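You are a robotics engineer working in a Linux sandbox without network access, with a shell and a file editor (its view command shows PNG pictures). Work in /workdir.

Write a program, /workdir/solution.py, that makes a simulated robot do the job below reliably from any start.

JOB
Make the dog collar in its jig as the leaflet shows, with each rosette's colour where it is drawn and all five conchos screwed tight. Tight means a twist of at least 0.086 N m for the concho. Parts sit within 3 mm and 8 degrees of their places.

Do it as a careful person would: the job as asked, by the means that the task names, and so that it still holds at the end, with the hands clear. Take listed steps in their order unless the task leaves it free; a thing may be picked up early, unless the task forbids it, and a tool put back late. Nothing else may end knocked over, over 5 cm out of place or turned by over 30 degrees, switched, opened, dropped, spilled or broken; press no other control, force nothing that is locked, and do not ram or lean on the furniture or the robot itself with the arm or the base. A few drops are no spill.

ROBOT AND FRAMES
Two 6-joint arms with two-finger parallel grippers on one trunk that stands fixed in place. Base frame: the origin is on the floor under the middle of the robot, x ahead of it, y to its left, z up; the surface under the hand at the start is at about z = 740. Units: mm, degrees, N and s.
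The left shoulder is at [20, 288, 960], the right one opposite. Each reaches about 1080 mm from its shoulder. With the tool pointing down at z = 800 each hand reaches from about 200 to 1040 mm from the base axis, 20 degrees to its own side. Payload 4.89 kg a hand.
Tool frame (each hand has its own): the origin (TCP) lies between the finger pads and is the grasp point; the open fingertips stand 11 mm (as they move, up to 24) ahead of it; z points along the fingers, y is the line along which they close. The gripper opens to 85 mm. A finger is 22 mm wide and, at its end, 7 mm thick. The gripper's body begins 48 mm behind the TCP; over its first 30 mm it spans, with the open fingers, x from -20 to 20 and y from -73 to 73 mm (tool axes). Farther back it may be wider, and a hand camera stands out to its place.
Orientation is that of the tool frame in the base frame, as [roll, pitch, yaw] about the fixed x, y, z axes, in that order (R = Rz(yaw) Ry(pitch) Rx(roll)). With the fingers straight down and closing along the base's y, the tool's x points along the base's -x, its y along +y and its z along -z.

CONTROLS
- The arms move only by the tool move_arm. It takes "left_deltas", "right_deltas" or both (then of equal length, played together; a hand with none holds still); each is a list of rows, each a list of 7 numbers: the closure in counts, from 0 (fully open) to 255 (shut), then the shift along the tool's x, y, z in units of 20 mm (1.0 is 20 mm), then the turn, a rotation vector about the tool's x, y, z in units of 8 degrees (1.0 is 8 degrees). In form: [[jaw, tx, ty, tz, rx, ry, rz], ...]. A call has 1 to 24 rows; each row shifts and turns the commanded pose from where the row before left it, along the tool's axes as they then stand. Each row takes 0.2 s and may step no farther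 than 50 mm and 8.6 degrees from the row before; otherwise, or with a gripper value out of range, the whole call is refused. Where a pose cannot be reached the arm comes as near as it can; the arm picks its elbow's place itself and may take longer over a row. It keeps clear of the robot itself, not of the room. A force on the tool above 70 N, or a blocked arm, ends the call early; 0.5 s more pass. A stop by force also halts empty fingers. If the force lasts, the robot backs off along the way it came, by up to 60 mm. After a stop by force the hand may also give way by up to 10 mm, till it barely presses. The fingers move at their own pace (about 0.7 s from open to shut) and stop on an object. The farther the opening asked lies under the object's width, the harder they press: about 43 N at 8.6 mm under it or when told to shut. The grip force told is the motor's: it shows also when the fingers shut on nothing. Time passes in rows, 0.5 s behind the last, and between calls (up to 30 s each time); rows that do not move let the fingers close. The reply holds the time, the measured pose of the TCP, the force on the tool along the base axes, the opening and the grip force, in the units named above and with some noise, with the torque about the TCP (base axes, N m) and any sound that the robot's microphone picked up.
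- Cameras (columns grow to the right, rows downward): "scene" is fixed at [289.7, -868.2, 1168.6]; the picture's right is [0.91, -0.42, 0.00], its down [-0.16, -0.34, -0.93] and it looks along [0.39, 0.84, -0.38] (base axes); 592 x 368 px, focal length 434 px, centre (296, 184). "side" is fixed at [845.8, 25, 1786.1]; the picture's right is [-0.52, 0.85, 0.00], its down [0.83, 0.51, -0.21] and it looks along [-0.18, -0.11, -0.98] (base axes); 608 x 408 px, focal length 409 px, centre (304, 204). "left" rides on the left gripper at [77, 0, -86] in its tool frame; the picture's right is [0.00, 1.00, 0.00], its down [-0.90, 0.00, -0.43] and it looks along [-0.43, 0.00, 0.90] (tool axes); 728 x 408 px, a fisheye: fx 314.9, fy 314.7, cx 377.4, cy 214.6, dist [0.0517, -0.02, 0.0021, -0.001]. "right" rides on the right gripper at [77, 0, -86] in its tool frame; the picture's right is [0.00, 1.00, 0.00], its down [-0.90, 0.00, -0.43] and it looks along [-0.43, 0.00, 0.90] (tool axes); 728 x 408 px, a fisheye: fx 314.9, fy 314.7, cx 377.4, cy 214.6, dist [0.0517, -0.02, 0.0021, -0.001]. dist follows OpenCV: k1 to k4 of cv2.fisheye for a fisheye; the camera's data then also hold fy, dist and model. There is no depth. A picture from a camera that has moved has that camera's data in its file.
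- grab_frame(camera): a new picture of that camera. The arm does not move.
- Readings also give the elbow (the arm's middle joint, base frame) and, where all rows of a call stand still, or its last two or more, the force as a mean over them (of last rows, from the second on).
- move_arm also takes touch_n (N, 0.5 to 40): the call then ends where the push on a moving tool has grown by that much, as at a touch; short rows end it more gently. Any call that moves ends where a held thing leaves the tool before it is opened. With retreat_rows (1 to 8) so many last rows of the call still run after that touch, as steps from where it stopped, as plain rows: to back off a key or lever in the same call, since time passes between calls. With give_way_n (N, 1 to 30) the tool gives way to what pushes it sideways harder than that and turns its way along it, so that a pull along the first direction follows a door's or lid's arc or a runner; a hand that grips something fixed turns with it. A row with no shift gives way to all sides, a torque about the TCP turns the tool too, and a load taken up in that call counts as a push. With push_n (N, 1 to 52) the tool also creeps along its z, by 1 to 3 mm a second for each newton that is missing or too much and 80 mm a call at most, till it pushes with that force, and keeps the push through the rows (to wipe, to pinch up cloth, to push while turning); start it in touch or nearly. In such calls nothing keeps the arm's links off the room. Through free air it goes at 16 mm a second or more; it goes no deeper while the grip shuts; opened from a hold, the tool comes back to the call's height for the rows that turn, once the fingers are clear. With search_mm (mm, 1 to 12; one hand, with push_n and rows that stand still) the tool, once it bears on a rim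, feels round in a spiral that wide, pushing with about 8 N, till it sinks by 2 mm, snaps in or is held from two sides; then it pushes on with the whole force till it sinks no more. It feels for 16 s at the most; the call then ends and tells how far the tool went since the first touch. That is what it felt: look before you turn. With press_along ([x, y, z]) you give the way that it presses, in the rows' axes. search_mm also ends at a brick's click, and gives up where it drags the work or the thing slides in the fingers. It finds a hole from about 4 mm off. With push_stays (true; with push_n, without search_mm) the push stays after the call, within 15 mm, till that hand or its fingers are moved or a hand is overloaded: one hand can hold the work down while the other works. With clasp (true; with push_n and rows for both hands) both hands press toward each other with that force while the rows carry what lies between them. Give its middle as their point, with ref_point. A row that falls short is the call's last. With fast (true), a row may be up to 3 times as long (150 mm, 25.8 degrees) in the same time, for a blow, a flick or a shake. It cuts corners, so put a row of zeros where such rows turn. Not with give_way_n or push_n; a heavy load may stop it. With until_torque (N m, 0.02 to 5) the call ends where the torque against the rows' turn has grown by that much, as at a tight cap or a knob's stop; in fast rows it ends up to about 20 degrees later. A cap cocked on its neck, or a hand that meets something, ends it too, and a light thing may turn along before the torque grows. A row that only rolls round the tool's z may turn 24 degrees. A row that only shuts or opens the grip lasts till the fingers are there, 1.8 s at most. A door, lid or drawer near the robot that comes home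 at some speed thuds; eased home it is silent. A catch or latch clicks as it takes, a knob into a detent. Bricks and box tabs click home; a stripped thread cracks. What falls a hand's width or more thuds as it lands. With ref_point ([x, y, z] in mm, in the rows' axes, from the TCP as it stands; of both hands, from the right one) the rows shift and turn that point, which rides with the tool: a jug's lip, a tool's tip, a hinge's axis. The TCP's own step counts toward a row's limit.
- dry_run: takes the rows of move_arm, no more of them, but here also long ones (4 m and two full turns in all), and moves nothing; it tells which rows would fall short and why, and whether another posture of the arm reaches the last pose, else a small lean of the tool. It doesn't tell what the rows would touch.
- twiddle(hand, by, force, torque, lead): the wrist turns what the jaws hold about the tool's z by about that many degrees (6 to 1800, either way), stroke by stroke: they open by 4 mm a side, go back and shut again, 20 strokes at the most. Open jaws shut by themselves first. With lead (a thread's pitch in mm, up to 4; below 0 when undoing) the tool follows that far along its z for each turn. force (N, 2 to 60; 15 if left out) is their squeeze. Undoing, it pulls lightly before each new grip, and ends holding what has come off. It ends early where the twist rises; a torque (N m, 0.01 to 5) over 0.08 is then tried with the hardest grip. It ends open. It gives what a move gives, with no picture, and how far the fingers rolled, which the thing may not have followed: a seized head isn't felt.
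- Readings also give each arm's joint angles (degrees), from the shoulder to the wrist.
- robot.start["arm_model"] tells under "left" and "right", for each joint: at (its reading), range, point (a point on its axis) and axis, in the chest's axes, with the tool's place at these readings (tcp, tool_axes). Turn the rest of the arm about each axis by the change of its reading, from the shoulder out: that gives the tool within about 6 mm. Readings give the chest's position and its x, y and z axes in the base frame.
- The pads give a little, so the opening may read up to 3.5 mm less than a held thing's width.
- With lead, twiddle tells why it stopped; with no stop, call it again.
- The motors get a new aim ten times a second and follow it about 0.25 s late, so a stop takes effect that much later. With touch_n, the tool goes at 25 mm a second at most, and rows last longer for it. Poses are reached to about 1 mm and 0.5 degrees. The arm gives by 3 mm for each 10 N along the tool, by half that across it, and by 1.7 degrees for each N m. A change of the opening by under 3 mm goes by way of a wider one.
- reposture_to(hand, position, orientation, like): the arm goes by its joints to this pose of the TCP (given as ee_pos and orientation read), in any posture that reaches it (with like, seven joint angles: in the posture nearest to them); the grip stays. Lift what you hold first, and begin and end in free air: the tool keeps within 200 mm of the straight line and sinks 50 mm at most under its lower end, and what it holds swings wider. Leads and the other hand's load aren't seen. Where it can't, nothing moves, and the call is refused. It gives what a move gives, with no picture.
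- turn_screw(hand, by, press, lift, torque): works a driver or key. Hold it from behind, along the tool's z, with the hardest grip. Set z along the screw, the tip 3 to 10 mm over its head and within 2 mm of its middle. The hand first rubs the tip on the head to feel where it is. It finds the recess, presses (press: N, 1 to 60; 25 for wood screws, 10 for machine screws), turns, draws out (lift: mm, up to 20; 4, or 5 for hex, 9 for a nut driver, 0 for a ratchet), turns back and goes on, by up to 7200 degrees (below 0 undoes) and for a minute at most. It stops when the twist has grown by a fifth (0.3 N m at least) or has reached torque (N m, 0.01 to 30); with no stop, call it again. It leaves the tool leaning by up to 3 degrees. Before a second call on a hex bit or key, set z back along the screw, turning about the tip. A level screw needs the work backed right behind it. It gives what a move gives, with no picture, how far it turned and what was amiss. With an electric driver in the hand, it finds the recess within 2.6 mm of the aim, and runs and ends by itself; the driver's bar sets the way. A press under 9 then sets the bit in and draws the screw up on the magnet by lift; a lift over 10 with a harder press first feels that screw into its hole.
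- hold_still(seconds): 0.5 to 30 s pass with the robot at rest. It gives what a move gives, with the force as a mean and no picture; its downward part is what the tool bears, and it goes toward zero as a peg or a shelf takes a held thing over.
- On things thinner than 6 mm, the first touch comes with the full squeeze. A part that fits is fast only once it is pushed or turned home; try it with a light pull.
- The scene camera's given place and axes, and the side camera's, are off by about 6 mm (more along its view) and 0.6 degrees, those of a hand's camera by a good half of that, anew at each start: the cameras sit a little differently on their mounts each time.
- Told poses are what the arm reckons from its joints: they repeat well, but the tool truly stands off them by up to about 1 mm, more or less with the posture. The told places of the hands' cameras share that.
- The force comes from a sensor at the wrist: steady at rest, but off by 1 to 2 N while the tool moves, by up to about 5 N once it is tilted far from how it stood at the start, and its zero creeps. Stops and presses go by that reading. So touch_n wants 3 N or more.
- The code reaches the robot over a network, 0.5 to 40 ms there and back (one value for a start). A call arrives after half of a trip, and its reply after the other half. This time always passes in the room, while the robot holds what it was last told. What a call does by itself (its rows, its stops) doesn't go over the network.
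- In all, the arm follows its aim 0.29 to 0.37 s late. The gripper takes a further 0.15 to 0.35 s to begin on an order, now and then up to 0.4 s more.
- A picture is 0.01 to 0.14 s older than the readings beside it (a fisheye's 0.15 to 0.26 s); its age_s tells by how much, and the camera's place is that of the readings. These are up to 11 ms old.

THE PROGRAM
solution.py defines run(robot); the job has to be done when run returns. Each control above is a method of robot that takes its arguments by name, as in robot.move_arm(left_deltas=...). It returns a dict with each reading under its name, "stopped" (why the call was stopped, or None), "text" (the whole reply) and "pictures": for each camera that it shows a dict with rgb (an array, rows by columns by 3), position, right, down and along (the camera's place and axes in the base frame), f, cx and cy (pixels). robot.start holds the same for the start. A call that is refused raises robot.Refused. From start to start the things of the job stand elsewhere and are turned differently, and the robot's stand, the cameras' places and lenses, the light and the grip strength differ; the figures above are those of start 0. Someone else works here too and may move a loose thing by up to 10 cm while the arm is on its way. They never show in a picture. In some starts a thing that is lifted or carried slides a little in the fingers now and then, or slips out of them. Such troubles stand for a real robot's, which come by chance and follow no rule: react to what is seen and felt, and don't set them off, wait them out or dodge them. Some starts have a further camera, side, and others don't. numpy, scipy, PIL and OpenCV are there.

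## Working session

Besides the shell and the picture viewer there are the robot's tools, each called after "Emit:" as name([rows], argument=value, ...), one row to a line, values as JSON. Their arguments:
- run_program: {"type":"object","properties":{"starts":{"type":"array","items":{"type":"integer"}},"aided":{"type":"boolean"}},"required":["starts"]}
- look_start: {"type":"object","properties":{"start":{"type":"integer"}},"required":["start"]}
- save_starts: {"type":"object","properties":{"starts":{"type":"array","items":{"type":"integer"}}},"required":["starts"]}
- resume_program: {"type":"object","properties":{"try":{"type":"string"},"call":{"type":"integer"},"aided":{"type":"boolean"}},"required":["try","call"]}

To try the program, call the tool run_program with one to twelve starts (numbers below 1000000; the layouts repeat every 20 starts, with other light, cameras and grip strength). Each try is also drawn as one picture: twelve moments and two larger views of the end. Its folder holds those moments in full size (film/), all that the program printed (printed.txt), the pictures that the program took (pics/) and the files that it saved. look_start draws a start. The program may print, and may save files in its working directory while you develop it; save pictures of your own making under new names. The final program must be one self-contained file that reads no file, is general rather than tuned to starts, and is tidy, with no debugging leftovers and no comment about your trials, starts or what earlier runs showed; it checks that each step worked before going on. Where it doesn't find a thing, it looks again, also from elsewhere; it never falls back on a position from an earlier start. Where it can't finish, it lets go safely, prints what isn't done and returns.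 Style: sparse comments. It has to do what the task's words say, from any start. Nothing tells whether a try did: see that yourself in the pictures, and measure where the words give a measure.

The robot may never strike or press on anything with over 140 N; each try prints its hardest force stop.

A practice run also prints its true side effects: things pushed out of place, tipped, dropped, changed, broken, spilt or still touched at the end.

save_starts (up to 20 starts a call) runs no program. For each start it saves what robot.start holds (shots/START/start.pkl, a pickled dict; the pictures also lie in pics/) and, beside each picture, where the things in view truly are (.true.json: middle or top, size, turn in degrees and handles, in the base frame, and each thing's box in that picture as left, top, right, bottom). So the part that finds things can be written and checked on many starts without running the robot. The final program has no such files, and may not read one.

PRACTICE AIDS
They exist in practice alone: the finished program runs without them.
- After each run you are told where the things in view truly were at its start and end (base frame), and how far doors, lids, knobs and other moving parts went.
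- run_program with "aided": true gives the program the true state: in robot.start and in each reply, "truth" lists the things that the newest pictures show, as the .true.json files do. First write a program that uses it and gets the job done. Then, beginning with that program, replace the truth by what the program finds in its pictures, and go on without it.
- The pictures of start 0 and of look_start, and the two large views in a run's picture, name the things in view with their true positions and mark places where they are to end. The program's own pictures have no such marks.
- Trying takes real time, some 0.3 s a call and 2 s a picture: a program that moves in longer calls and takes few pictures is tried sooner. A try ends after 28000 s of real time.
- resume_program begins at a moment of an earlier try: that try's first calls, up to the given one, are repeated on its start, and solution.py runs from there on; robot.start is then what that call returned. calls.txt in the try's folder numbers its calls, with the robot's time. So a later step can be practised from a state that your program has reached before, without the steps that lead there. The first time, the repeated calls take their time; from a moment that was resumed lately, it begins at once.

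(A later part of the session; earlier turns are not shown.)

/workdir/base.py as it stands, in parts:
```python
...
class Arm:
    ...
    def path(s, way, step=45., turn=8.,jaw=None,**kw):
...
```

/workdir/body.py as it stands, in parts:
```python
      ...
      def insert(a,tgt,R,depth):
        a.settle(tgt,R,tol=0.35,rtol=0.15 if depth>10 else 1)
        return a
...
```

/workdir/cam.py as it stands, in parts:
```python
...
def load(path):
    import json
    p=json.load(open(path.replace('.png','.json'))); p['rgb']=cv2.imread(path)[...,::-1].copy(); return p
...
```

Emit:
run_program(starts=[347,348,349,350,351,352,353,354,355,356,357,358])

```text
start 347: the program ran to its end; ended at 1384 s after 1007 calls; force stops 0; side effects: none; picture: runs/043_start347/film.png
truly, at the start (base frame, mm): face strap middle [520.0, 155.0, 764.0], turned -90.0 degrees; inlay strip middle [580.0, 155.0, 763.0], turned -90.0 degrees; large rosette middle [550.0, 485.0, 763.0], turned -90.0 degrees; large rosette middle [475.0, -105.0, 763.0], turned -90.0 degrees; large rosette middle [405.0, 485.0, 763.0], turned -90.0 degrees; large rosette middle [475.0, -175.0, 763.0], turned -90.0 degrees; large rosette middle [475.0, 415.0, 763.0], turned -90.0 degrees; small rosette middle [405.0, -105.0, 762.0], turned -90.0 degrees; small rosette middle [405.0, 415.0, 762.0], turned -90.0 degrees; small rosette middle [550.0, -175.0, 762.0], turned -90.0 degrees; small rosette middle [475.0, 485.0, 762.0], turned -90.0 degrees; small rosette middle [405.0, -175.0, 762.0], turned -90.0 degrees; concho middle [667.0, 401.0, 745.0], turned 167.0 degrees; concho middle [605.0, 404.0, 757.0], turned 156.0 degrees; concho middle [481.0, 363.0, 757.0], turned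 -19.0 degrees; concho middle [388.0, 177.0, 757.0], turned 114.0 degrees
truly, at the end (base frame, mm): face strap middle [436.0, 154.0, 770.0], turned -90.0 degrees; inlay strip middle [436.0, 154.0, 772.0], turned -90.0 degrees; large rosette middle [436.0, 266.0, 775.0], turned -92.0 degrees; large rosette middle [436.0, 97.0, 775.0], turned -89.0 degrees; large rosette middle [436.0, 42.0, 775.0], turned -60.0 degrees; large rosette middle [437.0, 210.0, 775.0], turned -90.0 degrees; large rosette middle [436.0, 154.0, 775.0], turned -90.0 degrees; small rosette middle [436.0, 42.0, 778.0], turned -90.0 degrees; small rosette middle [435.0, 154.0, 778.0], turned -93.0 degrees; small rosette middle [436.0, 98.0, 778.0], turned -61.0 degrees; small rosette middle [436.0, 210.0, 778.0], turned -90.0 degrees; small rosette middle [437.0, 266.0, 778.0], turned -91.0 degrees; concho middle [436.0, 266.0, 785.0], turned 150.0 degrees; concho middle [436.0, 154.0, 785.0], turned 139.0 degrees; concho middle [436.0, 210.0, 785.0], turned -34.0 degrees; concho middle [436.0, 98.0, 785.0], turned 100.0 degrees
large rosette 1 (cream): the large rosette has shifted in the fingers
small rosette 2 (red): the small rosette has shifted in the fingers
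small rosette 2 (red): the small rosette has shifted in the fingers
The collar is made.

start 348: the program ran to its end; ended at 1329 s after 930 calls; force stops 0; side effects: none; picture: runs/043_start348/film.png
truly, at the start (base frame, mm): face strap middle [620.0, 155.0, 764.0], turned -90.0 degrees; inlay strip middle [680.0, 155.0, 763.0], turned -90.0 degrees; large rosette middle [650.0, 485.0, 763.0], turned -90.0 degrees; large rosette middle [575.0, -105.0, 763.0], turned -90.0 degrees; large rosette middle [505.0, 485.0, 763.0], turned -90.0 degrees; large rosette middle [575.0, -175.0, 763.0], turned -90.0 degrees; large rosette middle [575.0, 415.0, 763.0], turned -90.0 degrees; small rosette middle [505.0, -105.0, 762.0], turned -90.0 degrees; small rosette middle [505.0, 415.0, 762.0], turned -90.0 degrees; small rosette middle [650.0, -175.0, 762.0], turned -90.0 degrees; small rosette middle [575.0, 485.0, 762.0], turned -90.0 degrees; small rosette middle [505.0, -175.0, 762.0], turned -90.0 degrees; concho middle [569.0, 542.0, 745.0], turned -171.0 degrees; concho middle [428.0, 192.0, 745.0], turned 14.0 degrees; concho middle [707.0, 490.0, 757.0], turned 32.0 degrees; concho middle [620.0, -94.0, 757.0], turned 86.0 degrees
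truly, at the end (base frame, mm): face strap middle [536.0, 154.0, 770.0], turned -90.0 degrees; inlay strip middle [536.0, 154.0, 772.0], turned -90.0 degrees; large rosette middle [537.0, 266.0, 775.0], turned -90.0 degrees; large rosette middle [537.0, 210.0, 775.0], turned -89.0 degrees; large rosette middle [535.0, 42.0, 775.0], turned -90.0 degrees; large rosette middle [536.0, 98.0, 775.0], turned -89.0 degrees; large rosette middle [536.0, 154.0, 775.0], turned -90.0 degrees; small rosette middle [537.0, 266.0, 778.0], turned -90.0 degrees; small rosette middle [537.0, 210.0, 778.0], turned -89.0 degrees; small rosette middle [536.0, 98.0, 778.0], turned -89.0 degrees; small rosette middle [536.0, 154.0, 778.0], turned -90.0 degrees; small rosette middle [536.0, 42.0, 778.0], turned -91.0 degrees; concho middle [536.0, 210.0, 785.0], turned -97.0 degrees; concho middle [536.0, 154.0, 785.0], turned -7.0 degrees; concho middle [536.0, 266.0, 785.0], turned 10.0 degrees; concho middle [535.0, 42.0, 785.0], turned 74.0 degrees
The collar is made.

start 349: the program ran to its end; ended at 1326 s after 970 calls; force stops 0; side effects: none; picture: runs/043_start349/film.png
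truly, at the start (base frame, mm): face strap middle [520.0, 105.0, 764.0], turned -90.0 degrees; inlay strip middle [580.0, 105.0, 763.0], turned -90.0 degrees; large rosette middle [550.0, 435.0, 763.0], turned -90.0 degrees; large rosette middle [475.0, -155.0, 763.0], turned -90.0 degrees; large rosette middle [405.0, 435.0, 763.0], turned -90.0 degrees; large rosette middle [475.0, -225.0, 763.0], turned -90.0 degrees; large rosette middle [475.0, 365.0, 763.0], turned -90.0 degrees; small rosette middle [405.0, -155.0, 762.0], turned -90.0 degrees; small rosette middle [405.0, 365.0, 762.0], turned -90.0 degrees; small rosette middle [550.0, -225.0, 762.0], turned -90.0 degrees; small rosette middle [475.0, 435.0, 762.0], turned -90.0 degrees; small rosette middle [405.0, -225.0, 762.0], turned -90.0 degrees; concho middle [489.0, 306.0, 757.0], turned -33.0 degrees; concho middle [343.0, 419.0, 745.0], turned -21.0 degrees; concho middle [466.0, 519.0, 745.0], turned -113.0 degrees; concho middle [389.0, 109.0, 757.0], turned -176.0 degrees
truly, at the end (base frame, mm): face strap middle [436.0, 102.0, 770.0], turned -90.0 degrees; inlay strip middle [436.0, 101.0, 772.0], turned -90.0 degrees; large rosette middle [435.0, 213.0, 775.0], turned -90.0 degrees; large rosette middle [435.0, 45.0, 775.0], turned -89.0 degrees; large rosette middle [436.0, -11.0, 775.0], turned -59.0 degrees; large rosette middle [436.0, 157.0, 775.0], turned -89.0 degrees; large rosette middle [435.0, 101.0, 775.0], turned -90.0 degrees; small rosette middle [436.0, -11.0, 778.0], turned -90.0 degrees; small rosette middle [436.0, 102.0, 778.0], turned -90.0 degrees; small rosette middle [436.0, 45.0, 778.0], turned -89.0 degrees; small rosette middle [436.0, 157.0, 778.0], turned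 -89.0 degrees; small rosette middle [435.0, 213.0, 778.0], turned -90.0 degrees; concho middle [435.0, 214.0, 785.0], turned -41.0 degrees; concho middle [436.0, 46.0, 785.0], turned -39.0 degrees; concho middle [435.0, 158.0, 785.0], turned -130.0 degrees; concho middle [436.0, 102.0, 785.0], turned 169.0 degrees
large rosette 1 (cream): the large rosette has shifted in the fingers
The collar is made.

start 350: the program ran to its end; ended at 1493 s after 1031 calls; force stops 0; side effects: none; picture: runs/043_start350/film.png
truly, at the start (base frame, mm): face strap middle [570.0, 55.0, 764.0], turned -90.0 degrees; inlay strip middle [630.0, 55.0, 763.0], turned -90.0 degrees; large rosette middle [600.0, 385.0, 763.0], turned -90.0 degrees; large rosette middle [525.0, -205.0, 763.0], turned -90.0 degrees; large rosette middle [455.0, 385.0, 763.0], turned -90.0 degrees; large rosette middle [525.0, -275.0, 763.0], turned -90.0 degrees; large rosette middle [525.0, 315.0, 763.0], turned -90.0 degrees; small rosette middle [455.0, -205.0, 762.0], turned -90.0 degrees; small rosette middle [455.0, 315.0, 762.0], turned -90.0 degrees; small rosette middle [600.0, -275.0, 762.0], turned -90.0 degrees; small rosette middle [525.0, 385.0, 762.0], turned -90.0 degrees; small rosette middle [455.0, -275.0, 762.0], turned -90.0 degrees; concho middle [691.0, 110.0, 745.0], turned -70.0 degrees; concho middle [364.0, -46.0, 745.0], turned 153.0 degrees; concho middle [708.0, 258.0, 745.0], turned 101.0 degrees; concho middle [679.0, -357.0, 745.0], turned 56.0 degrees
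truly, at the end (base frame, mm): face strap middle [485.0, 55.0, 770.0], turned -90.0 degrees; inlay strip middle [485.0, 55.0, 772.0], turned -90.0 degrees; large rosette middle [485.0, 168.0, 775.0], turned -91.0 degrees; large rosette middle [485.0, 111.0, 775.0], turned -89.0 degrees; large rosette middle [484.0, -57.0, 775.0], turned -89.0 degrees; large rosette middle [485.0, -1.0, 775.0], turned -91.0 degrees; large rosette middle [485.0, 55.0, 775.0], turned -89.0 degrees; small rosette middle [485.0, 167.0, 778.0], turned -91.0 degrees; small rosette middle [485.0, -1.0, 778.0], turned -91.0 degrees; small rosette middle [485.0, 111.0, 778.0], turned -91.0 degrees; small rosette middle [485.0, 55.0, 778.0], turned -89.0 degrees; small rosette middle [485.0, -57.0, 778.0], turned -89.0 degrees; concho middle [485.0, 111.0, 785.0], turned 139.0 degrees; concho middle [485.0, 55.0, 785.0], turned 137.0 degrees; concho middle [485.0, 167.0, 785.0], turned 86.0 degrees; concho middle [485.0, -57.0, 785.0], turned 47.0 degrees
measuring with the left hand: the jig was not found
The collar is made.

start 351: the program ran to its end; ended at 1243 s after 874 calls; force stops 0; side effects: none; picture: runs/043_start351/film.png
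truly, at the start (base frame, mm): face strap middle [620.0, 55.0, 764.0], turned -90.0 degrees; inlay strip middle [680.0, 55.0, 763.0], turned -90.0 degrees; large rosette middle [650.0, 385.0, 763.0], turned -90.0 degrees; large rosette middle [575.0, -205.0, 763.0], turned -90.0 degrees; large rosette middle [505.0, 385.0, 763.0], turned -90.0 degrees; large rosette middle [575.0, -275.0, 763.0], turned -90.0 degrees; large rosette middle [575.0, 315.0, 763.0], turned -90.0 degrees; small rosette middle [505.0, -205.0, 762.0], turned -90.0 degrees; small rosette middle [505.0, 315.0, 762.0], turned -90.0 degrees; small rosette middle [650.0, -275.0, 762.0], turned -90.0 degrees; small rosette middle [575.0, 385.0, 762.0], turned -90.0 degrees; small rosette middle [505.0, -275.0, 762.0], turned -90.0 degrees; concho middle [433.0, 393.0, 745.0], turned 158.0 degrees; concho middle [428.0, 349.0, 745.0], turned -95.0 degrees; concho middle [670.0, 307.0, 757.0], turned -77.0 degrees; concho middle [458.0, -363.0, 745.0], turned 15.0 degrees
truly, at the end (base frame, mm): face strap middle [535.0, 55.0, 770.0], turned -90.0 degrees; inlay strip middle [535.0, 54.0, 772.0], turned -90.0 degrees; large rosette middle [536.0, 166.0, 775.0], turned -90.0 degrees; large rosette middle [535.0, 111.0, 775.0], turned -90.0 degrees; large rosette middle [534.0, -58.0, 775.0], turned -90.0 degrees; large rosette middle [534.0, -1.0, 775.0], turned -90.0 degrees; large rosette middle [535.0, 55.0, 775.0], turned -90.0 degrees; small rosette middle [536.0, 167.0, 778.0], turned -90.0 degrees; small rosette middle [535.0, 55.0, 778.0], turned -92.0 degrees; small rosette middle [534.0, -1.0, 778.0], turned -90.0 degrees; small rosette middle [535.0, 111.0, 778.0], turned -90.0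 degrees; small rosette middle [535.0, -57.0, 778.0], turned -90.0 degrees; concho middle [535.0, 111.0, 785.0], turned 145.0 degrees; concho middle [535.0, 55.0, 785.0], turned -108.0 degrees; concho middle [535.0, 167.0, 785.0], turned -75.0 degrees; concho middle [535.0, -57.0, 785.0], turned 5.0 degrees
The collar is made.

start 352: the program ran to its end; ended at 1204 s after 845 calls; force stops 0; side effects: none; picture: runs/043_start352/film.png
truly, at the start (base frame, mm): face strap middle [570.0, 155.0, 764.0], turned -90.0 degrees; inlay strip middle [630.0, 155.0, 763.0], turned -90.0 degrees; large rosette middle [600.0, 485.0, 763.0], turned -90.0 degrees; large rosette middle [525.0, -105.0, 763.0], turned -90.0 degrees; large rosette middle [455.0, 485.0, 763.0], turned -90.0 degrees; large rosette middle [525.0, -175.0, 763.0], turned -90.0 degrees; large rosette middle [525.0, 415.0, 763.0], turned -90.0 degrees; small rosette middle [455.0, -105.0, 762.0], turned -90.0 degrees; small rosette middle [455.0, 415.0, 762.0], turned -90.0 degrees; small rosette middle [600.0, -175.0, 762.0], turned -90.0 degrees; small rosette middle [525.0, 485.0, 762.0], turned -90.0 degrees; small rosette middle [455.0, -175.0, 762.0], turned -90.0 degrees; concho middle [689.0, 241.0, 745.0], turned -28.0 degrees; concho middle [690.0, 418.0, 745.0], turned -33.0 degrees; concho middle [430.0, 108.0, 757.0], turned -88.0 degrees; concho middle [693.0, -42.0, 745.0], turned 103.0 degrees
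truly, at the end (base frame, mm): face strap middle [486.0, 154.0, 770.0], turned -90.0 degrees; inlay strip middle [486.0, 154.0, 772.0], turned -90.0 degrees; large rosette middle [486.0, 266.0, 775.0], turned -89.0 degrees; large rosette middle [486.0, 210.0, 775.0], turned -91.0 degrees; large rosette middle [485.0, 43.0, 775.0], turned -90.0 degrees; large rosette middle [486.0, 98.0, 775.0], turned -91.0 degrees; large rosette middle [485.0, 154.0, 775.0], turned -91.0 degrees; small rosette middle [486.0, 266.0, 778.0], turned -92.0 degrees; small rosette middle [485.0, 154.0, 778.0], turned -91.0 degrees; small rosette middle [486.0, 99.0, 778.0], turned -91.0 degrees; small rosette middle [486.0, 211.0, 778.0], turned -91.0 degrees; small rosette middle [486.0, 43.0, 778.0], turned -90.0 degrees; concho middle [485.0, 211.0, 785.0], turned -36.0 degrees; concho middle [486.0, 267.0, 785.0], turned -44.0 degrees; concho middle [485.0, 155.0, 785.0], turned -104.0 degrees; concho middle [485.0, 43.0, 785.0], turned 89.0 degrees
The collar is made.

start 353: the program ran to its end; ended at 1216 s after 879 calls; force stops 0; side effects: none; picture: runs/043_start353/film.png
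truly, at the start (base frame, mm): face strap middle [520.0, 105.0, 764.0], turned -90.0 degrees; inlay strip middle [580.0, 105.0, 763.0], turned -90.0 degrees; large rosette middle [550.0, 435.0, 763.0], turned -90.0 degrees; large rosette middle [475.0, -155.0, 763.0], turned -90.0 degrees; large rosette middle [405.0, 435.0, 763.0], turned -90.0 degrees; large rosette middle [475.0, -225.0, 763.0], turned -90.0 degrees; large rosette middle [475.0, 365.0, 763.0], turned -90.0 degrees; small rosette middle [405.0, -155.0, 762.0], turned -90.0 degrees; small rosette middle [405.0, 365.0, 762.0], turned -90.0 degrees; small rosette middle [550.0, -225.0, 762.0], turned -90.0 degrees; small rosette middle [475.0, 435.0, 762.0], turned -90.0 degrees; small rosette middle [405.0, -225.0, 762.0], turned -90.0 degrees; concho middle [661.0, 143.0, 745.0], turned 170.0 degrees; concho middle [626.0, 480.0, 745.0], turned 171.0 degrees; concho middle [482.0, 303.0, 757.0], turned -41.0 degrees; concho middle [639.0, 76.0, 745.0], turned -76.0 degrees
truly, at the end (base frame, mm): face strap middle [435.0, 103.0, 770.0], turned -90.0 degrees; inlay strip middle [435.0, 103.0, 772.0], turned -90.0 degrees; large rosette middle [435.0, 216.0, 775.0], turned -91.0 degrees; large rosette middle [435.0, 160.0, 775.0], turned -89.0 degrees; large rosette middle [435.0, -8.0, 775.0], turned -89.0 degrees; large rosette middle [435.0, 47.0, 775.0], turned -91.0 degrees; large rosette middle [435.0, 104.0, 775.0], turned -89.0 degrees; small rosette middle [435.0, 216.0, 778.0], turned -91.0 degrees; small rosette middle [435.0, 104.0, 778.0], turned -90.0 degrees; small rosette middle [434.0, 48.0, 778.0], turned -90.0 degrees; small rosette middle [435.0, 160.0, 778.0], turned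 -91.0 degrees; small rosette middle [435.0, -8.0, 778.0], turned -87.0 degrees; concho middle [435.0, 160.0, 785.0], turned 150.0 degrees; concho middle [435.0, 104.0, 785.0], turned 120.0 degrees; concho middle [435.0, 216.0, 785.0], turned -45.0 degrees; concho middle [435.0, -8.0, 785.0], turned -96.0 degrees
The collar is made.

start 354: the program ran to its end; ended at 1333 s after 932 calls; force stops 0; side effects: none; picture: runs/043_start354/film.png
truly, at the start (base frame, mm): face strap middle [670.0, -45.0, 764.0], turned -90.0 degrees; inlay strip middle [730.0, -45.0, 763.0], turned -90.0 degrees; large rosette middle [700.0, 285.0, 763.0], turned -90.0 degrees; large rosette middle [625.0, -305.0, 763.0], turned -90.0 degrees; large rosette middle [555.0, 285.0, 763.0], turned -90.0 degrees; large rosette middle [625.0, -375.0, 763.0], turned -90.0 degrees; large rosette middle [625.0, 215.0, 763.0], turned -90.0 degrees; small rosette middle [555.0, -305.0, 762.0], turned -90.0 degrees; small rosette middle [555.0, 215.0, 762.0], turned -90.0 degrees; small rosette middle [700.0, -375.0, 762.0], turned -90.0 degrees; small rosette middle [625.0, 285.0, 762.0], turned -90.0 degrees; small rosette middle [555.0, -375.0, 762.0], turned -90.0 degrees; concho middle [537.0, -47.0, 757.0], turned 41.0 degrees; concho middle [493.0, 234.0, 745.0], turned 174.0 degrees; concho middle [545.0, 81.0, 757.0], turned 86.0 degrees; concho middle [634.0, -466.0, 745.0], turned -60.0 degrees
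truly, at the end (base frame, mm): face strap middle [586.0, -46.0, 770.0], turned -90.0 degrees; inlay strip middle [586.0, -46.0, 772.0], turned -90.0 degrees; large rosette middle [587.0, 66.0, 775.0], turned -90.0 degrees; large rosette middle [586.0, -102.0, 775.0], turned -92.0 degrees; large rosette middle [586.0, -158.0, 775.0], turned -92.0 degrees; large rosette middle [587.0, 10.0, 775.0], turned -91.0 degrees; large rosette middle [587.0, -46.0, 775.0], turned -90.0 degrees; small rosette middle [587.0, 66.0, 778.0], turned -94.0 degrees; small rosette middle [587.0, -46.0, 778.0], turned -90.0 degrees; small rosette middle [586.0, -102.0, 778.0], turned -92.0 degrees; small rosette middle [587.0, 10.0, 778.0], turned -91.0 degrees; small rosette middle [586.0, -158.0, 778.0], turned -92.0 degrees; concho middle [586.0, -102.0, 785.0], turned 25.0 degrees; concho middle [586.0, -46.0, 785.0], turned 157.0 degrees; concho middle [586.0, 10.0, 785.0], turned 70.0 degrees; concho middle [586.0, -158.0, 785.0], turned -82.0 degrees
concho 4: the concho has shifted in the fingers
The collar is made.

start 355: the program ran to its end; ended at 1316 s after 930 calls; force stops 0; side effects: none; picture: runs/043_start355/film.png
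truly, at the start (base frame, mm): face strap middle [570.0, 105.0, 764.0], turned -90.0 degrees; inlay strip middle [630.0, 105.0, 763.0], turned -90.0 degrees; large rosette middle [600.0, 435.0, 763.0], turned -90.0 degrees; large rosette middle [525.0, -155.0, 763.0], turned -90.0 degrees; large rosette middle [455.0, 435.0, 763.0], turned -90.0 degrees; large rosette middle [525.0, -225.0, 763.0], turned -90.0 degrees; large rosette middle [525.0, 365.0, 763.0], turned -90.0 degrees; small rosette middle [455.0, -155.0, 762.0], turned -90.0 degrees; small rosette middle [455.0, 365.0, 762.0], turned -90.0 degrees; small rosette middle [600.0, -225.0, 762.0], turned -90.0 degrees; small rosette middle [525.0, 435.0, 762.0], turned -90.0 degrees; small rosette middle [455.0, -225.0, 762.0], turned -90.0 degrees; concho middle [383.0, 441.0, 745.0], turned 180.0 degrees; concho middle [677.0, 301.0, 745.0], turned 110.0 degrees; concho middle [656.0, 428.0, 757.0], turned -86.0 degrees; concho middle [706.0, 103.0, 745.0], turned 169.0 degrees
truly, at the end (base frame, mm): face strap middle [485.0, 105.0, 770.0], turned -90.0 degrees; inlay strip middle [485.0, 105.0, 772.0], turned -90.0 degrees; large rosette middle [484.0, 217.0, 775.0], turned -89.0 degrees; large rosette middle [485.0, 161.0, 775.0], turned -91.0 degrees; large rosette middle [485.0, -7.0, 775.0], turned -90.0 degrees; large rosette middle [485.0, 50.0, 775.0], turned -60.0 degrees; large rosette middle [485.0, 105.0, 775.0], turned -91.0 degrees; small rosette middle [485.0, -6.0, 778.0], turned -90.0 degrees; small rosette middle [485.0, 105.0, 778.0], turned -92.0 degrees; small rosette middle [485.0, 49.0, 778.0], turned -89.0 degrees; small rosette middle [484.0, 161.0, 778.0], turned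 -92.0 degrees; small rosette middle [485.0, 217.0, 778.0], turned -90.0 degrees; concho middle [485.0, 105.0, 785.0], turned 162.0 degrees; concho middle [485.0, 217.0, 785.0], turned 95.0 degrees; concho middle [485.0, 161.0, 785.0], turned -78.0 degrees; concho middle [485.0, -7.0, 785.0], turned 158.0 degrees
large rosette 2 (teal): the large rosette has shifted in the fingers
The collar is made.

start 356: the program ran to its end; ended at 1228 s after 880 calls; force stops 0; side effects: none; picture: runs/043_start356/film.png
truly, at the start (base frame, mm): face strap middle [670.0, 5.0, 764.0], turned -90.0 degrees; inlay strip middle [730.0, 5.0, 763.0], turned -90.0 degrees; large rosette middle [700.0, 335.0, 763.0], turned -90.0 degrees; large rosette middle [625.0, -255.0, 763.0], turned -90.0 degrees; large rosette middle [555.0, 335.0, 763.0], turned -90.0 degrees; large rosette middle [625.0, -325.0, 763.0], turned -90.0 degrees; large rosette middle [625.0, 265.0, 763.0], turned -90.0 degrees; small rosette middle [555.0, -255.0, 762.0], turned -90.0 degrees; small rosette middle [555.0, 265.0, 762.0], turned -90.0 degrees; small rosette middle [700.0, -325.0, 762.0], turned -90.0 degrees; small rosette middle [625.0, 335.0, 762.0], turned -90.0 degrees; small rosette middle [555.0, -325.0, 762.0], turned -90.0 degrees; concho middle [530.0, 432.0, 745.0], turned -24.0 degrees; concho middle [809.0, 230.0, 745.0], turned 2.0 degrees; concho middle [794.0, 169.0, 745.0], turned -173.0 degrees; concho middle [484.0, -50.0, 745.0], turned -86.0 degrees
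truly, at the end (base frame, mm): face strap middle [586.0, 2.0, 770.0], turned -90.0 degrees; inlay strip middle [586.0, 2.0, 772.0], turned -90.0 degrees; large rosette middle [586.0, 114.0, 775.0], turned -91.0 degrees; large rosette middle [586.0, 58.0, 775.0], turned -91.0 degrees; large rosette middle [586.0, -110.0, 775.0], turned -90.0 degrees; large rosette middle [586.0, -54.0, 775.0], turned -90.0 degrees; large rosette middle [586.0, 2.0, 775.0], turned -91.0 degrees; small rosette middle [586.0, -110.0, 778.0], turned -90.0 degrees; small rosette middle [586.0, 2.0, 778.0], turned -91.0 degrees; small rosette middle [586.0, -54.0, 778.0], turned -90.0 degrees; small rosette middle [586.0, 58.0, 778.0], turned -91.0 degrees; small rosette middle [586.0, 114.0, 778.0], turned -91.0 degrees; concho middle [585.0, 2.0, 785.0], turned -40.0 degrees; concho middle [586.0, 114.0, 785.0], turned -11.0 degrees; concho middle [586.0, 58.0, 785.0], turned 174.0 degrees; concho middle [585.0, -54.0, 785.0], turned -106.0 degrees
The collar is made.

start 357: the program ran to its end; ended at 1325 s after 950 calls; force stops 0; side effects: none; picture: runs/043_start357/film.png
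truly, at the start (base frame, mm): face strap middle [520.0, 55.0, 764.0], turned -90.0 degrees; inlay strip middle [580.0, 55.0, 763.0], turned -90.0 degrees; large rosette middle [550.0, 385.0, 763.0], turned -90.0 degrees; large rosette middle [475.0, -205.0, 763.0], turned -90.0 degrees; large rosette middle [405.0, 385.0, 763.0], turned -90.0 degrees; large rosette middle [475.0, -275.0, 763.0], turned -90.0 degrees; large rosette middle [475.0, 315.0, 763.0], turned -90.0 degrees; small rosette middle [405.0, -205.0, 762.0], turned -90.0 degrees; small rosette middle [405.0, 315.0, 762.0], turned -90.0 degrees; small rosette middle [550.0, -275.0, 762.0], turned -90.0 degrees; small rosette middle [475.0, 385.0, 762.0], turned -90.0 degrees; small rosette middle [405.0, -275.0, 762.0], turned -90.0 degrees; concho middle [327.0, 397.0, 745.0], turned 20.0 degrees; concho middle [637.0, 27.0, 745.0], turned -135.0 degrees; concho middle [672.0, 171.0, 745.0], turned -141.0 degrees; concho middle [589.0, -128.0, 757.0], turned -172.0 degrees
truly, at the end (base frame, mm): face strap middle [436.0, 54.0, 770.0], turned -90.0 degrees; inlay strip middle [436.0, 54.0, 772.0], turned -90.0 degrees; large rosette middle [436.0, 167.0, 775.0], turned -91.0 degrees; large rosette middle [436.0, 111.0, 775.0], turned -90.0 degrees; large rosette middle [435.0, -57.0, 775.0], turned -92.0 degrees; large rosette middle [436.0, -1.0, 775.0], turned -91.0 degrees; large rosette middle [436.0, 55.0, 775.0], turned -92.0 degrees; small rosette middle [436.0, 167.0, 778.0], turned -86.0 degrees; small rosette middle [436.0, 55.0, 778.0], turned -92.0 degrees; small rosette middle [435.0, -1.0, 778.0], turned -93.0 degrees; small rosette middle [436.0, 111.0, 778.0], turned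 -90.0 degrees; small rosette middle [435.0, -57.0, 778.0], turned -92.0 degrees; concho middle [436.0, 111.0, 785.0], turned -1.0 degrees; concho middle [435.0, 55.0, 785.0], turned -155.0 degrees; concho middle [436.0, 167.0, 785.0], turned -160.0 degrees; concho middle [435.0, -57.0, 785.0], turned 174.0 degrees
The collar is made.

start 358: the program ran to its end; ended at 1333 s after 908 calls; force stops 0; side effects: none; picture: runs/043_start358/film.png
truly, at the start (base frame, mm): face strap middle [620.0, 105.0, 764.0], turned -90.0 degrees; inlay strip middle [680.0, 105.0, 763.0], turned -90.0 degrees; large rosette middle [650.0, 435.0, 763.0], turned -90.0 degrees; large rosette middle [575.0, -155.0, 763.0], turned -90.0 degrees; large rosette middle [505.0, 435.0, 763.0], turned -90.0 degrees; large rosette middle [575.0, -225.0, 763.0], turned -90.0 degrees; large rosette middle [575.0, 365.0, 763.0], turned -90.0 degrees; small rosette middle [505.0, -155.0, 762.0], turned -90.0 degrees; small rosette middle [505.0, 365.0, 762.0], turned -90.0 degrees; small rosette middle [650.0, -225.0, 762.0], turned -90.0 degrees; small rosette middle [575.0, 435.0, 762.0], turned -90.0 degrees; small rosette middle [505.0, -225.0, 762.0], turned -90.0 degrees; concho middle [745.0, 284.0, 745.0], turned -170.0 degrees; concho middle [460.0, 532.0, 745.0], turned -60.0 degrees; concho middle [741.0, 466.0, 745.0], turned -79.0 degrees; concho middle [721.0, -164.0, 751.0], turned 180.0 degrees
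truly, at the end (base frame, mm): face strap middle [536.0, 106.0, 770.0], turned -90.0 degrees; inlay strip middle [536.0, 106.0, 772.0], turned -90.0 degrees; large rosette middle [536.0, 218.0, 775.0], turned -91.0 degrees; large rosette middle [536.0, 162.0, 775.0], turned -91.0 degrees; large rosette middle [536.0, -6.0, 775.0], turned -90.0 degrees; large rosette middle [536.0, 50.0, 775.0], turned -89.0 degrees; large rosette middle [536.0, 106.0, 775.0], turned -91.0 degrees; small rosette middle [536.0, 219.0, 778.0], turned -91.0 degrees; small rosette middle [536.0, 106.0, 778.0], turned -90.0 degrees; small rosette middle [536.0, 50.0, 778.0], turned -89.0 degrees; small rosette middle [536.0, 163.0, 778.0], turned -105.0 degrees; small rosette middle [536.0, -5.0, 778.0], turned -91.0 degrees; concho middle [536.0, 218.0, 785.0], turned 177.0 degrees; concho middle [536.0, 50.0, 785.0], turned -87.0 degrees; concho middle [536.0, 162.0, 785.0], turned -91.0 degrees; concho middle [536.0, -6.0, 785.0], turned -104.0 degrees
The collar is made.
```

```bash
cd /workdir && ls runs/043_start358 runs/043_start358/film && ls runs/043_start358/pics | sort -n | tail -4 && tail -12 runs/043_start358/calls.txt | cut -c1-260
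```

```text
runs/043_start358:
calls.txt
film
film.png
pics
printed.txt
solution.py

runs/043_start358/film:
00_0s.png
01_51s.png
02_92s.png
03_152s.png
04_213s.png
05_336s.png
06_464s.png
07_673s.png
08_787s.png
09_969s.png
10_1133s.png
11_1333s.png
917_left.json
917_left.png
966_left.json
966_left.png
897 1318.9 s move_arm
898 1319.8 s move_arm
899 1320.7 s move_arm
900 1321.6 s move_arm
901 1322.9 s move_arm
902 1324.6 s move_arm
903 1325.6 s hold_still
904 1325.6 s grab_frame
905 1326.9 s move_arm
906 1327.8 s move_arm
907 1328.9 s move_arm
908 1332.6 s move_arm
```

View /workdir/runs/043_start358/film.png

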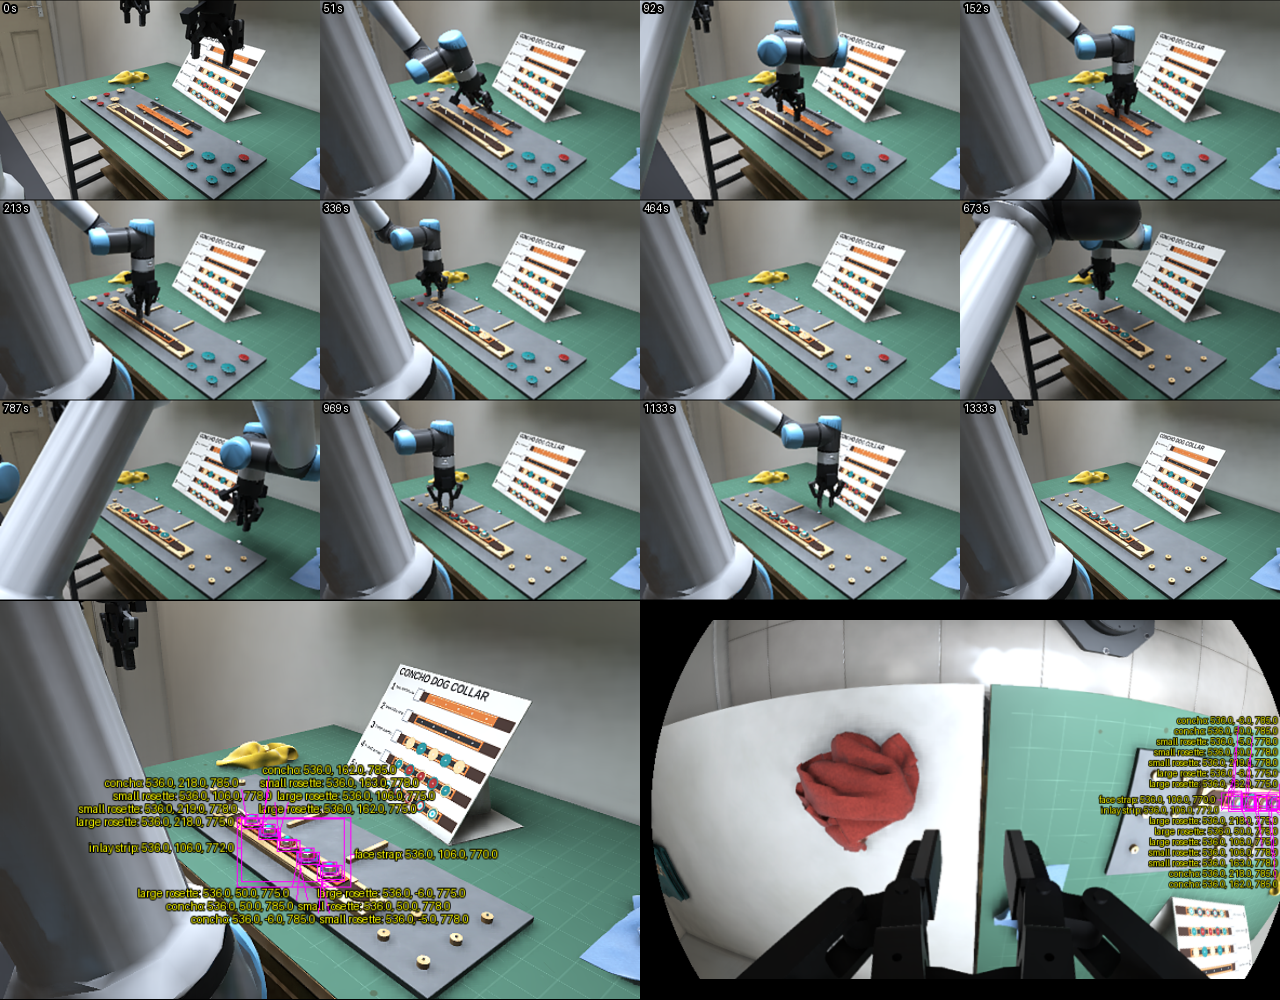

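```bash
cd /workdir && cat > /tmp/a.py <<'EOF'
import sys,os,json,glob; sys.path.insert(0,'/workdir')
import numpy as np,cv2
rows=[]
B={347:(436,154),348:(536,154),349:(436,102),350:(485,55),351:(535,55),352:(486,154),353:(435,103),354:(586,-46),355:(485,105),356:(586,2),357:(436,54),358:(536,106)}
for s,(bx,by) in B.items():
    fs=sorted(glob.glob(f'runs/043_start{s}/pics/*.png'),key=lambda f:int(os.path.basename(f).split('_')[0]))
    f=fs[-1]; im=cv2.imread(f); c=json.load(open(f[:-3]+'json'))
    ys=np.arange(150,-150,-0.3); xs=np.arange(26,-26,-0.3)
    P=np.stack(np.broadcast_arrays(bx+xs[:,None],by+ys[None,:],780.),-1)-np.array(c['position'])
    L=P@np.array([c['right'],c['down'],c['along']]).T
    r=np.hypot(L[...,0],L[...,1]); a=np.arctan2(r,L[...,2]); d=c['dist']
    t=a*(1+d[0]*a**2+d[1]*a**4+d[2]*a**6+d[3]*a**8)/r
    m=np.stack([L[...,0]*t*c['f']+c['cx'],L[...,1]*t*c['fy']+c['cy']],-1).astype(np.float32)
    o=cv2.remap(im,m,None,cv2.INTER_CUBIC); cv2.putText(o,str(s),(2,18),0,0.6,(0,255,255),2); rows.append(o)
cv2.imwrite('v/a.png',np.hstack([np.vstack(rows[:6]),np.vstack(rows[6:])]))
EOF
python3 /tmp/a.py
```

```text
(no output)
```

View /workdir/v/a.png

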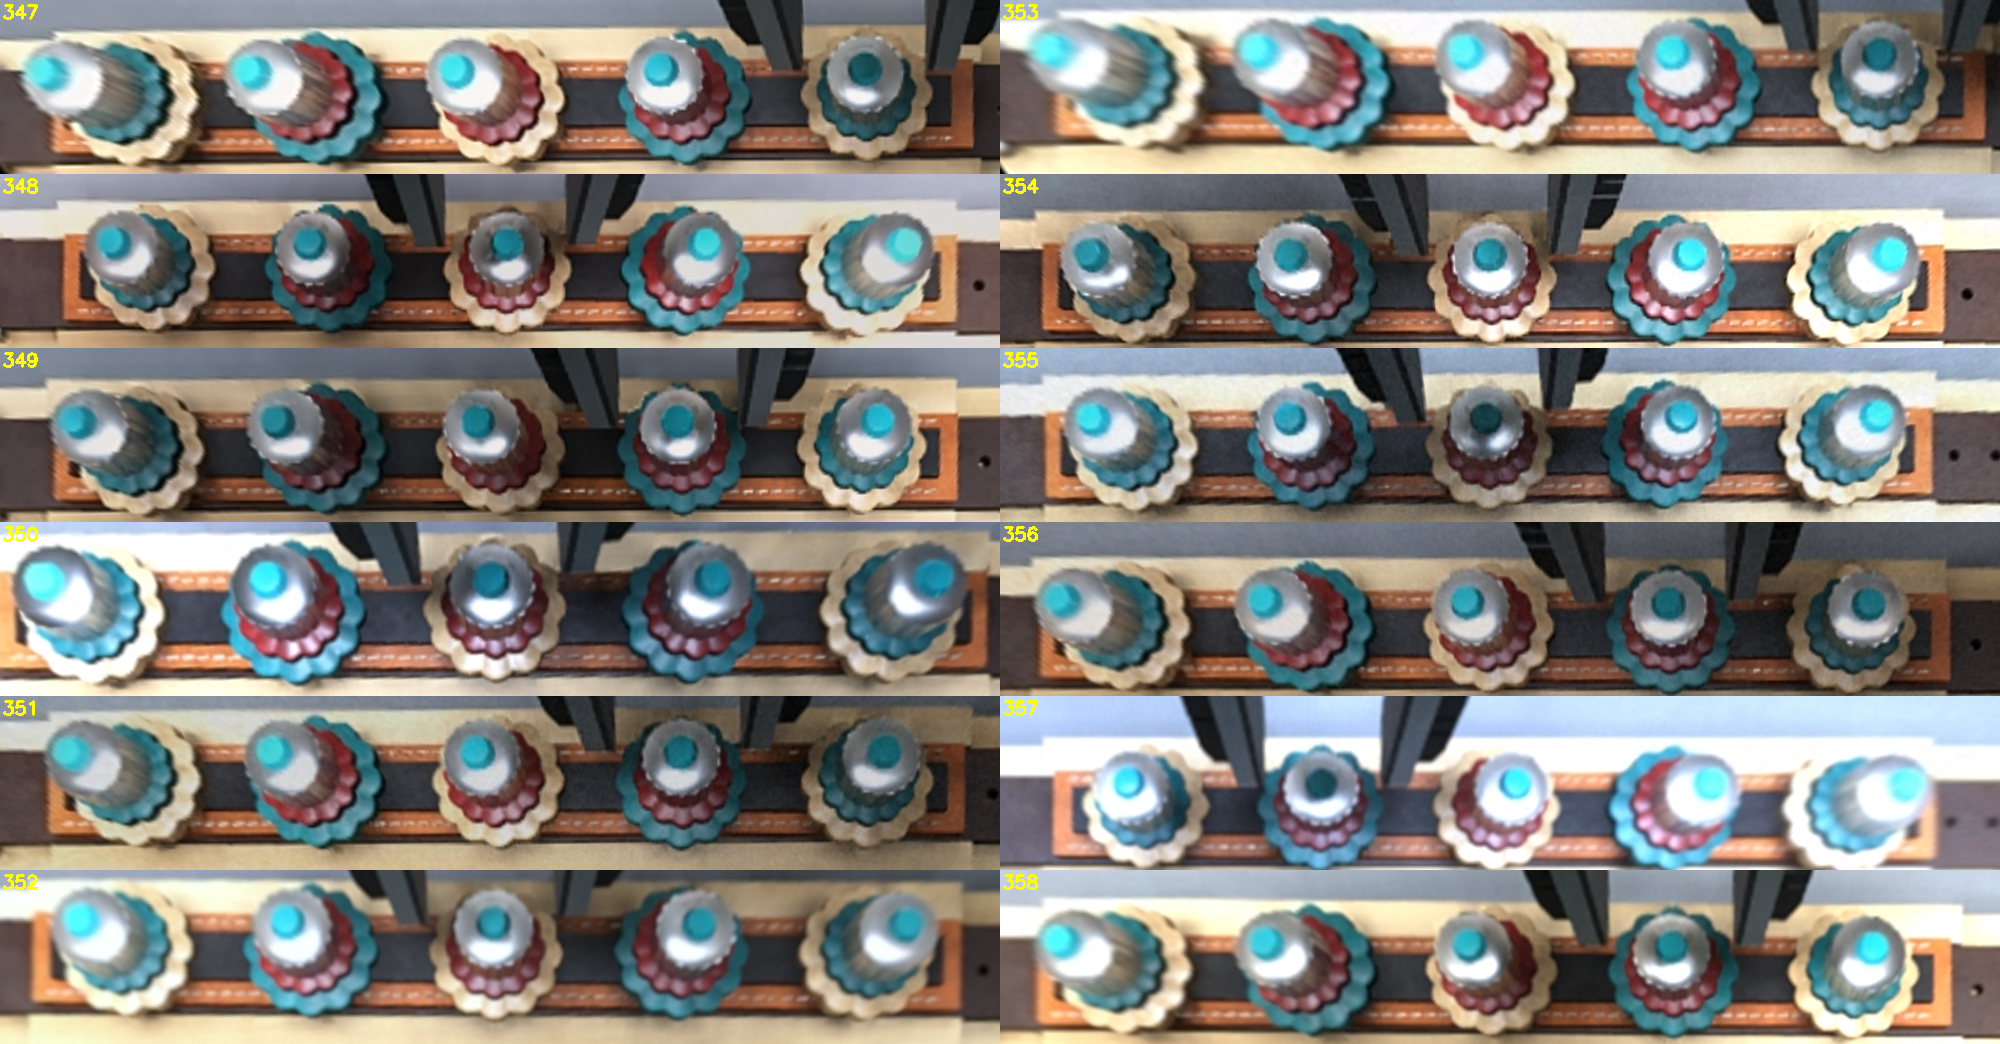

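```bash
cd /workdir && cat > /tmp/a.py <<'EOF'
import sys,os,json,glob; sys.path.insert(0,'/workdir')
import numpy as np,cv2
s=358; bx,by=536,162
fs=sorted(glob.glob(f'runs/043_start{s}/pics/*.png'),key=lambda f:int(os.path.basename(f).split('_')[0]))
out=[]
for f in fs:
    c=json.load(open(f[:-3]+'json')); n=int(os.path.basename(f).split('_')[0])
    if n<300 or np.hypot(c['position'][0]-bx+30,c['position'][1]-by)>85 or c['position'][2]>960: continue
    im=cv2.imread(f)
    ys=np.arange(30,-30,-0.25); xs=np.arange(30,-30,-0.25)
    P=np.stack(np.broadcast_arrays(bx+xs[:,None],by+ys[None,:],779.),-1)-np.array(c['position'])
    L=P@np.array([c['right'],c['down'],c['along']]).T
    r=np.hypot(L[...,0],L[...,1]); a=np.arctan2(r,L[...,2]); d=c['dist']
    t=a*(1+d[0]*a**2+d[1]*a**4+d[2]*a**6+d[3]*a**8)/r
    m=np.stack([L[...,0]*t*c['f']+c['cx'],L[...,1]*t*c['fy']+c['cy']],-1).astype(np.float32)
    o=cv2.remap(im,m,None,cv2.INTER_CUBIC); cv2.putText(o,str(n),(2,18),0,0.6,(0,255,255),2); out.append(o)
while len(out)%6: out.append(0*out[0])
cv2.imwrite('v/a.png',np.vstack([np.hstack(out[i:i+6]) for i in range(0,len(out),6)]))
EOF
python3 /tmp/a.py
```

```text
(no output)
```

View /workdir/v/a.png

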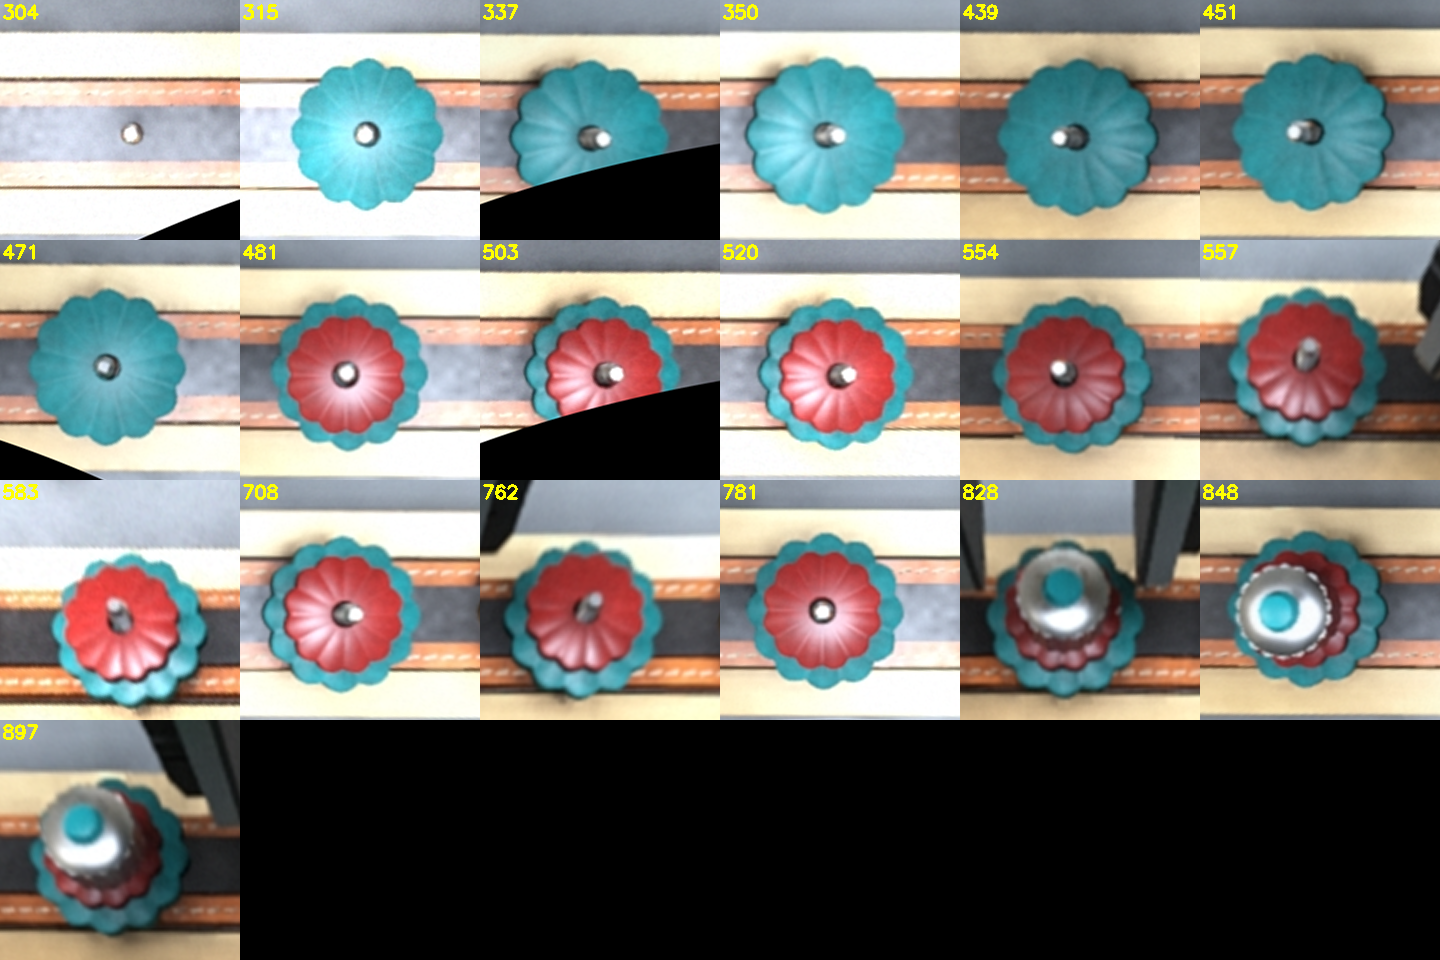

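```bash
cd /workdir && cmp solution.py runs/043_start358/solution.py && echo same && grep -n "#" solution.py | grep -v -- "-----" && grep -n "^import\|^from\|print(" solution.py && cat runs/043_start3{47,48,49,50,51,52,53,54,55,56,57,58}/printed.txt | sort | uniq -c
```

```text
same
22:# The board, the jig and the parts.
32:# seat: the underside's height in the collar; grip: the fingertips' height over the underside;
33:# rest: a strip's x on its rests; backdrop: an x where its holes stand out against what is below.
41:# The leaflet's colours, post by post.
45:# Where a camera looks down from to survey its half of the bench.
972:        # A concho may have taken the thread unfelt, and would lift the collar.
984:    # Only the corners of leaning pads catch a thin strip that lies flat.
1030:    # A leaning grip holds only across the rosette's least width.
6:import math
7:from collections import namedtuple
8:from contextlib import suppress
9:from itertools import cycle, product
11:import cv2
12:import numpy as np
13:from scipy.optimize import least_squares
14:from scipy.spatial.transform import Rotation as Rot
1323:                    print(f"{name}: {trouble}")
1337:        print(f"The robot refused a call: {refusal}")
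1341:    print("Not done: " + ", ".join(step[0] for step in job.steps) if job.steps else "The collar is made.")
     12 The collar is made.
      1 concho 4: the concho has shifted in the fingers
      2 large rosette 1 (cream): the large rosette has shifted in the fingers
      1 large rosette 2 (teal): the large rosette has shifted in the fingers
      1 measuring with the left hand: the jig was not found
      2 small rosette 2 (red): the small rosette has shifted in the fingers
```

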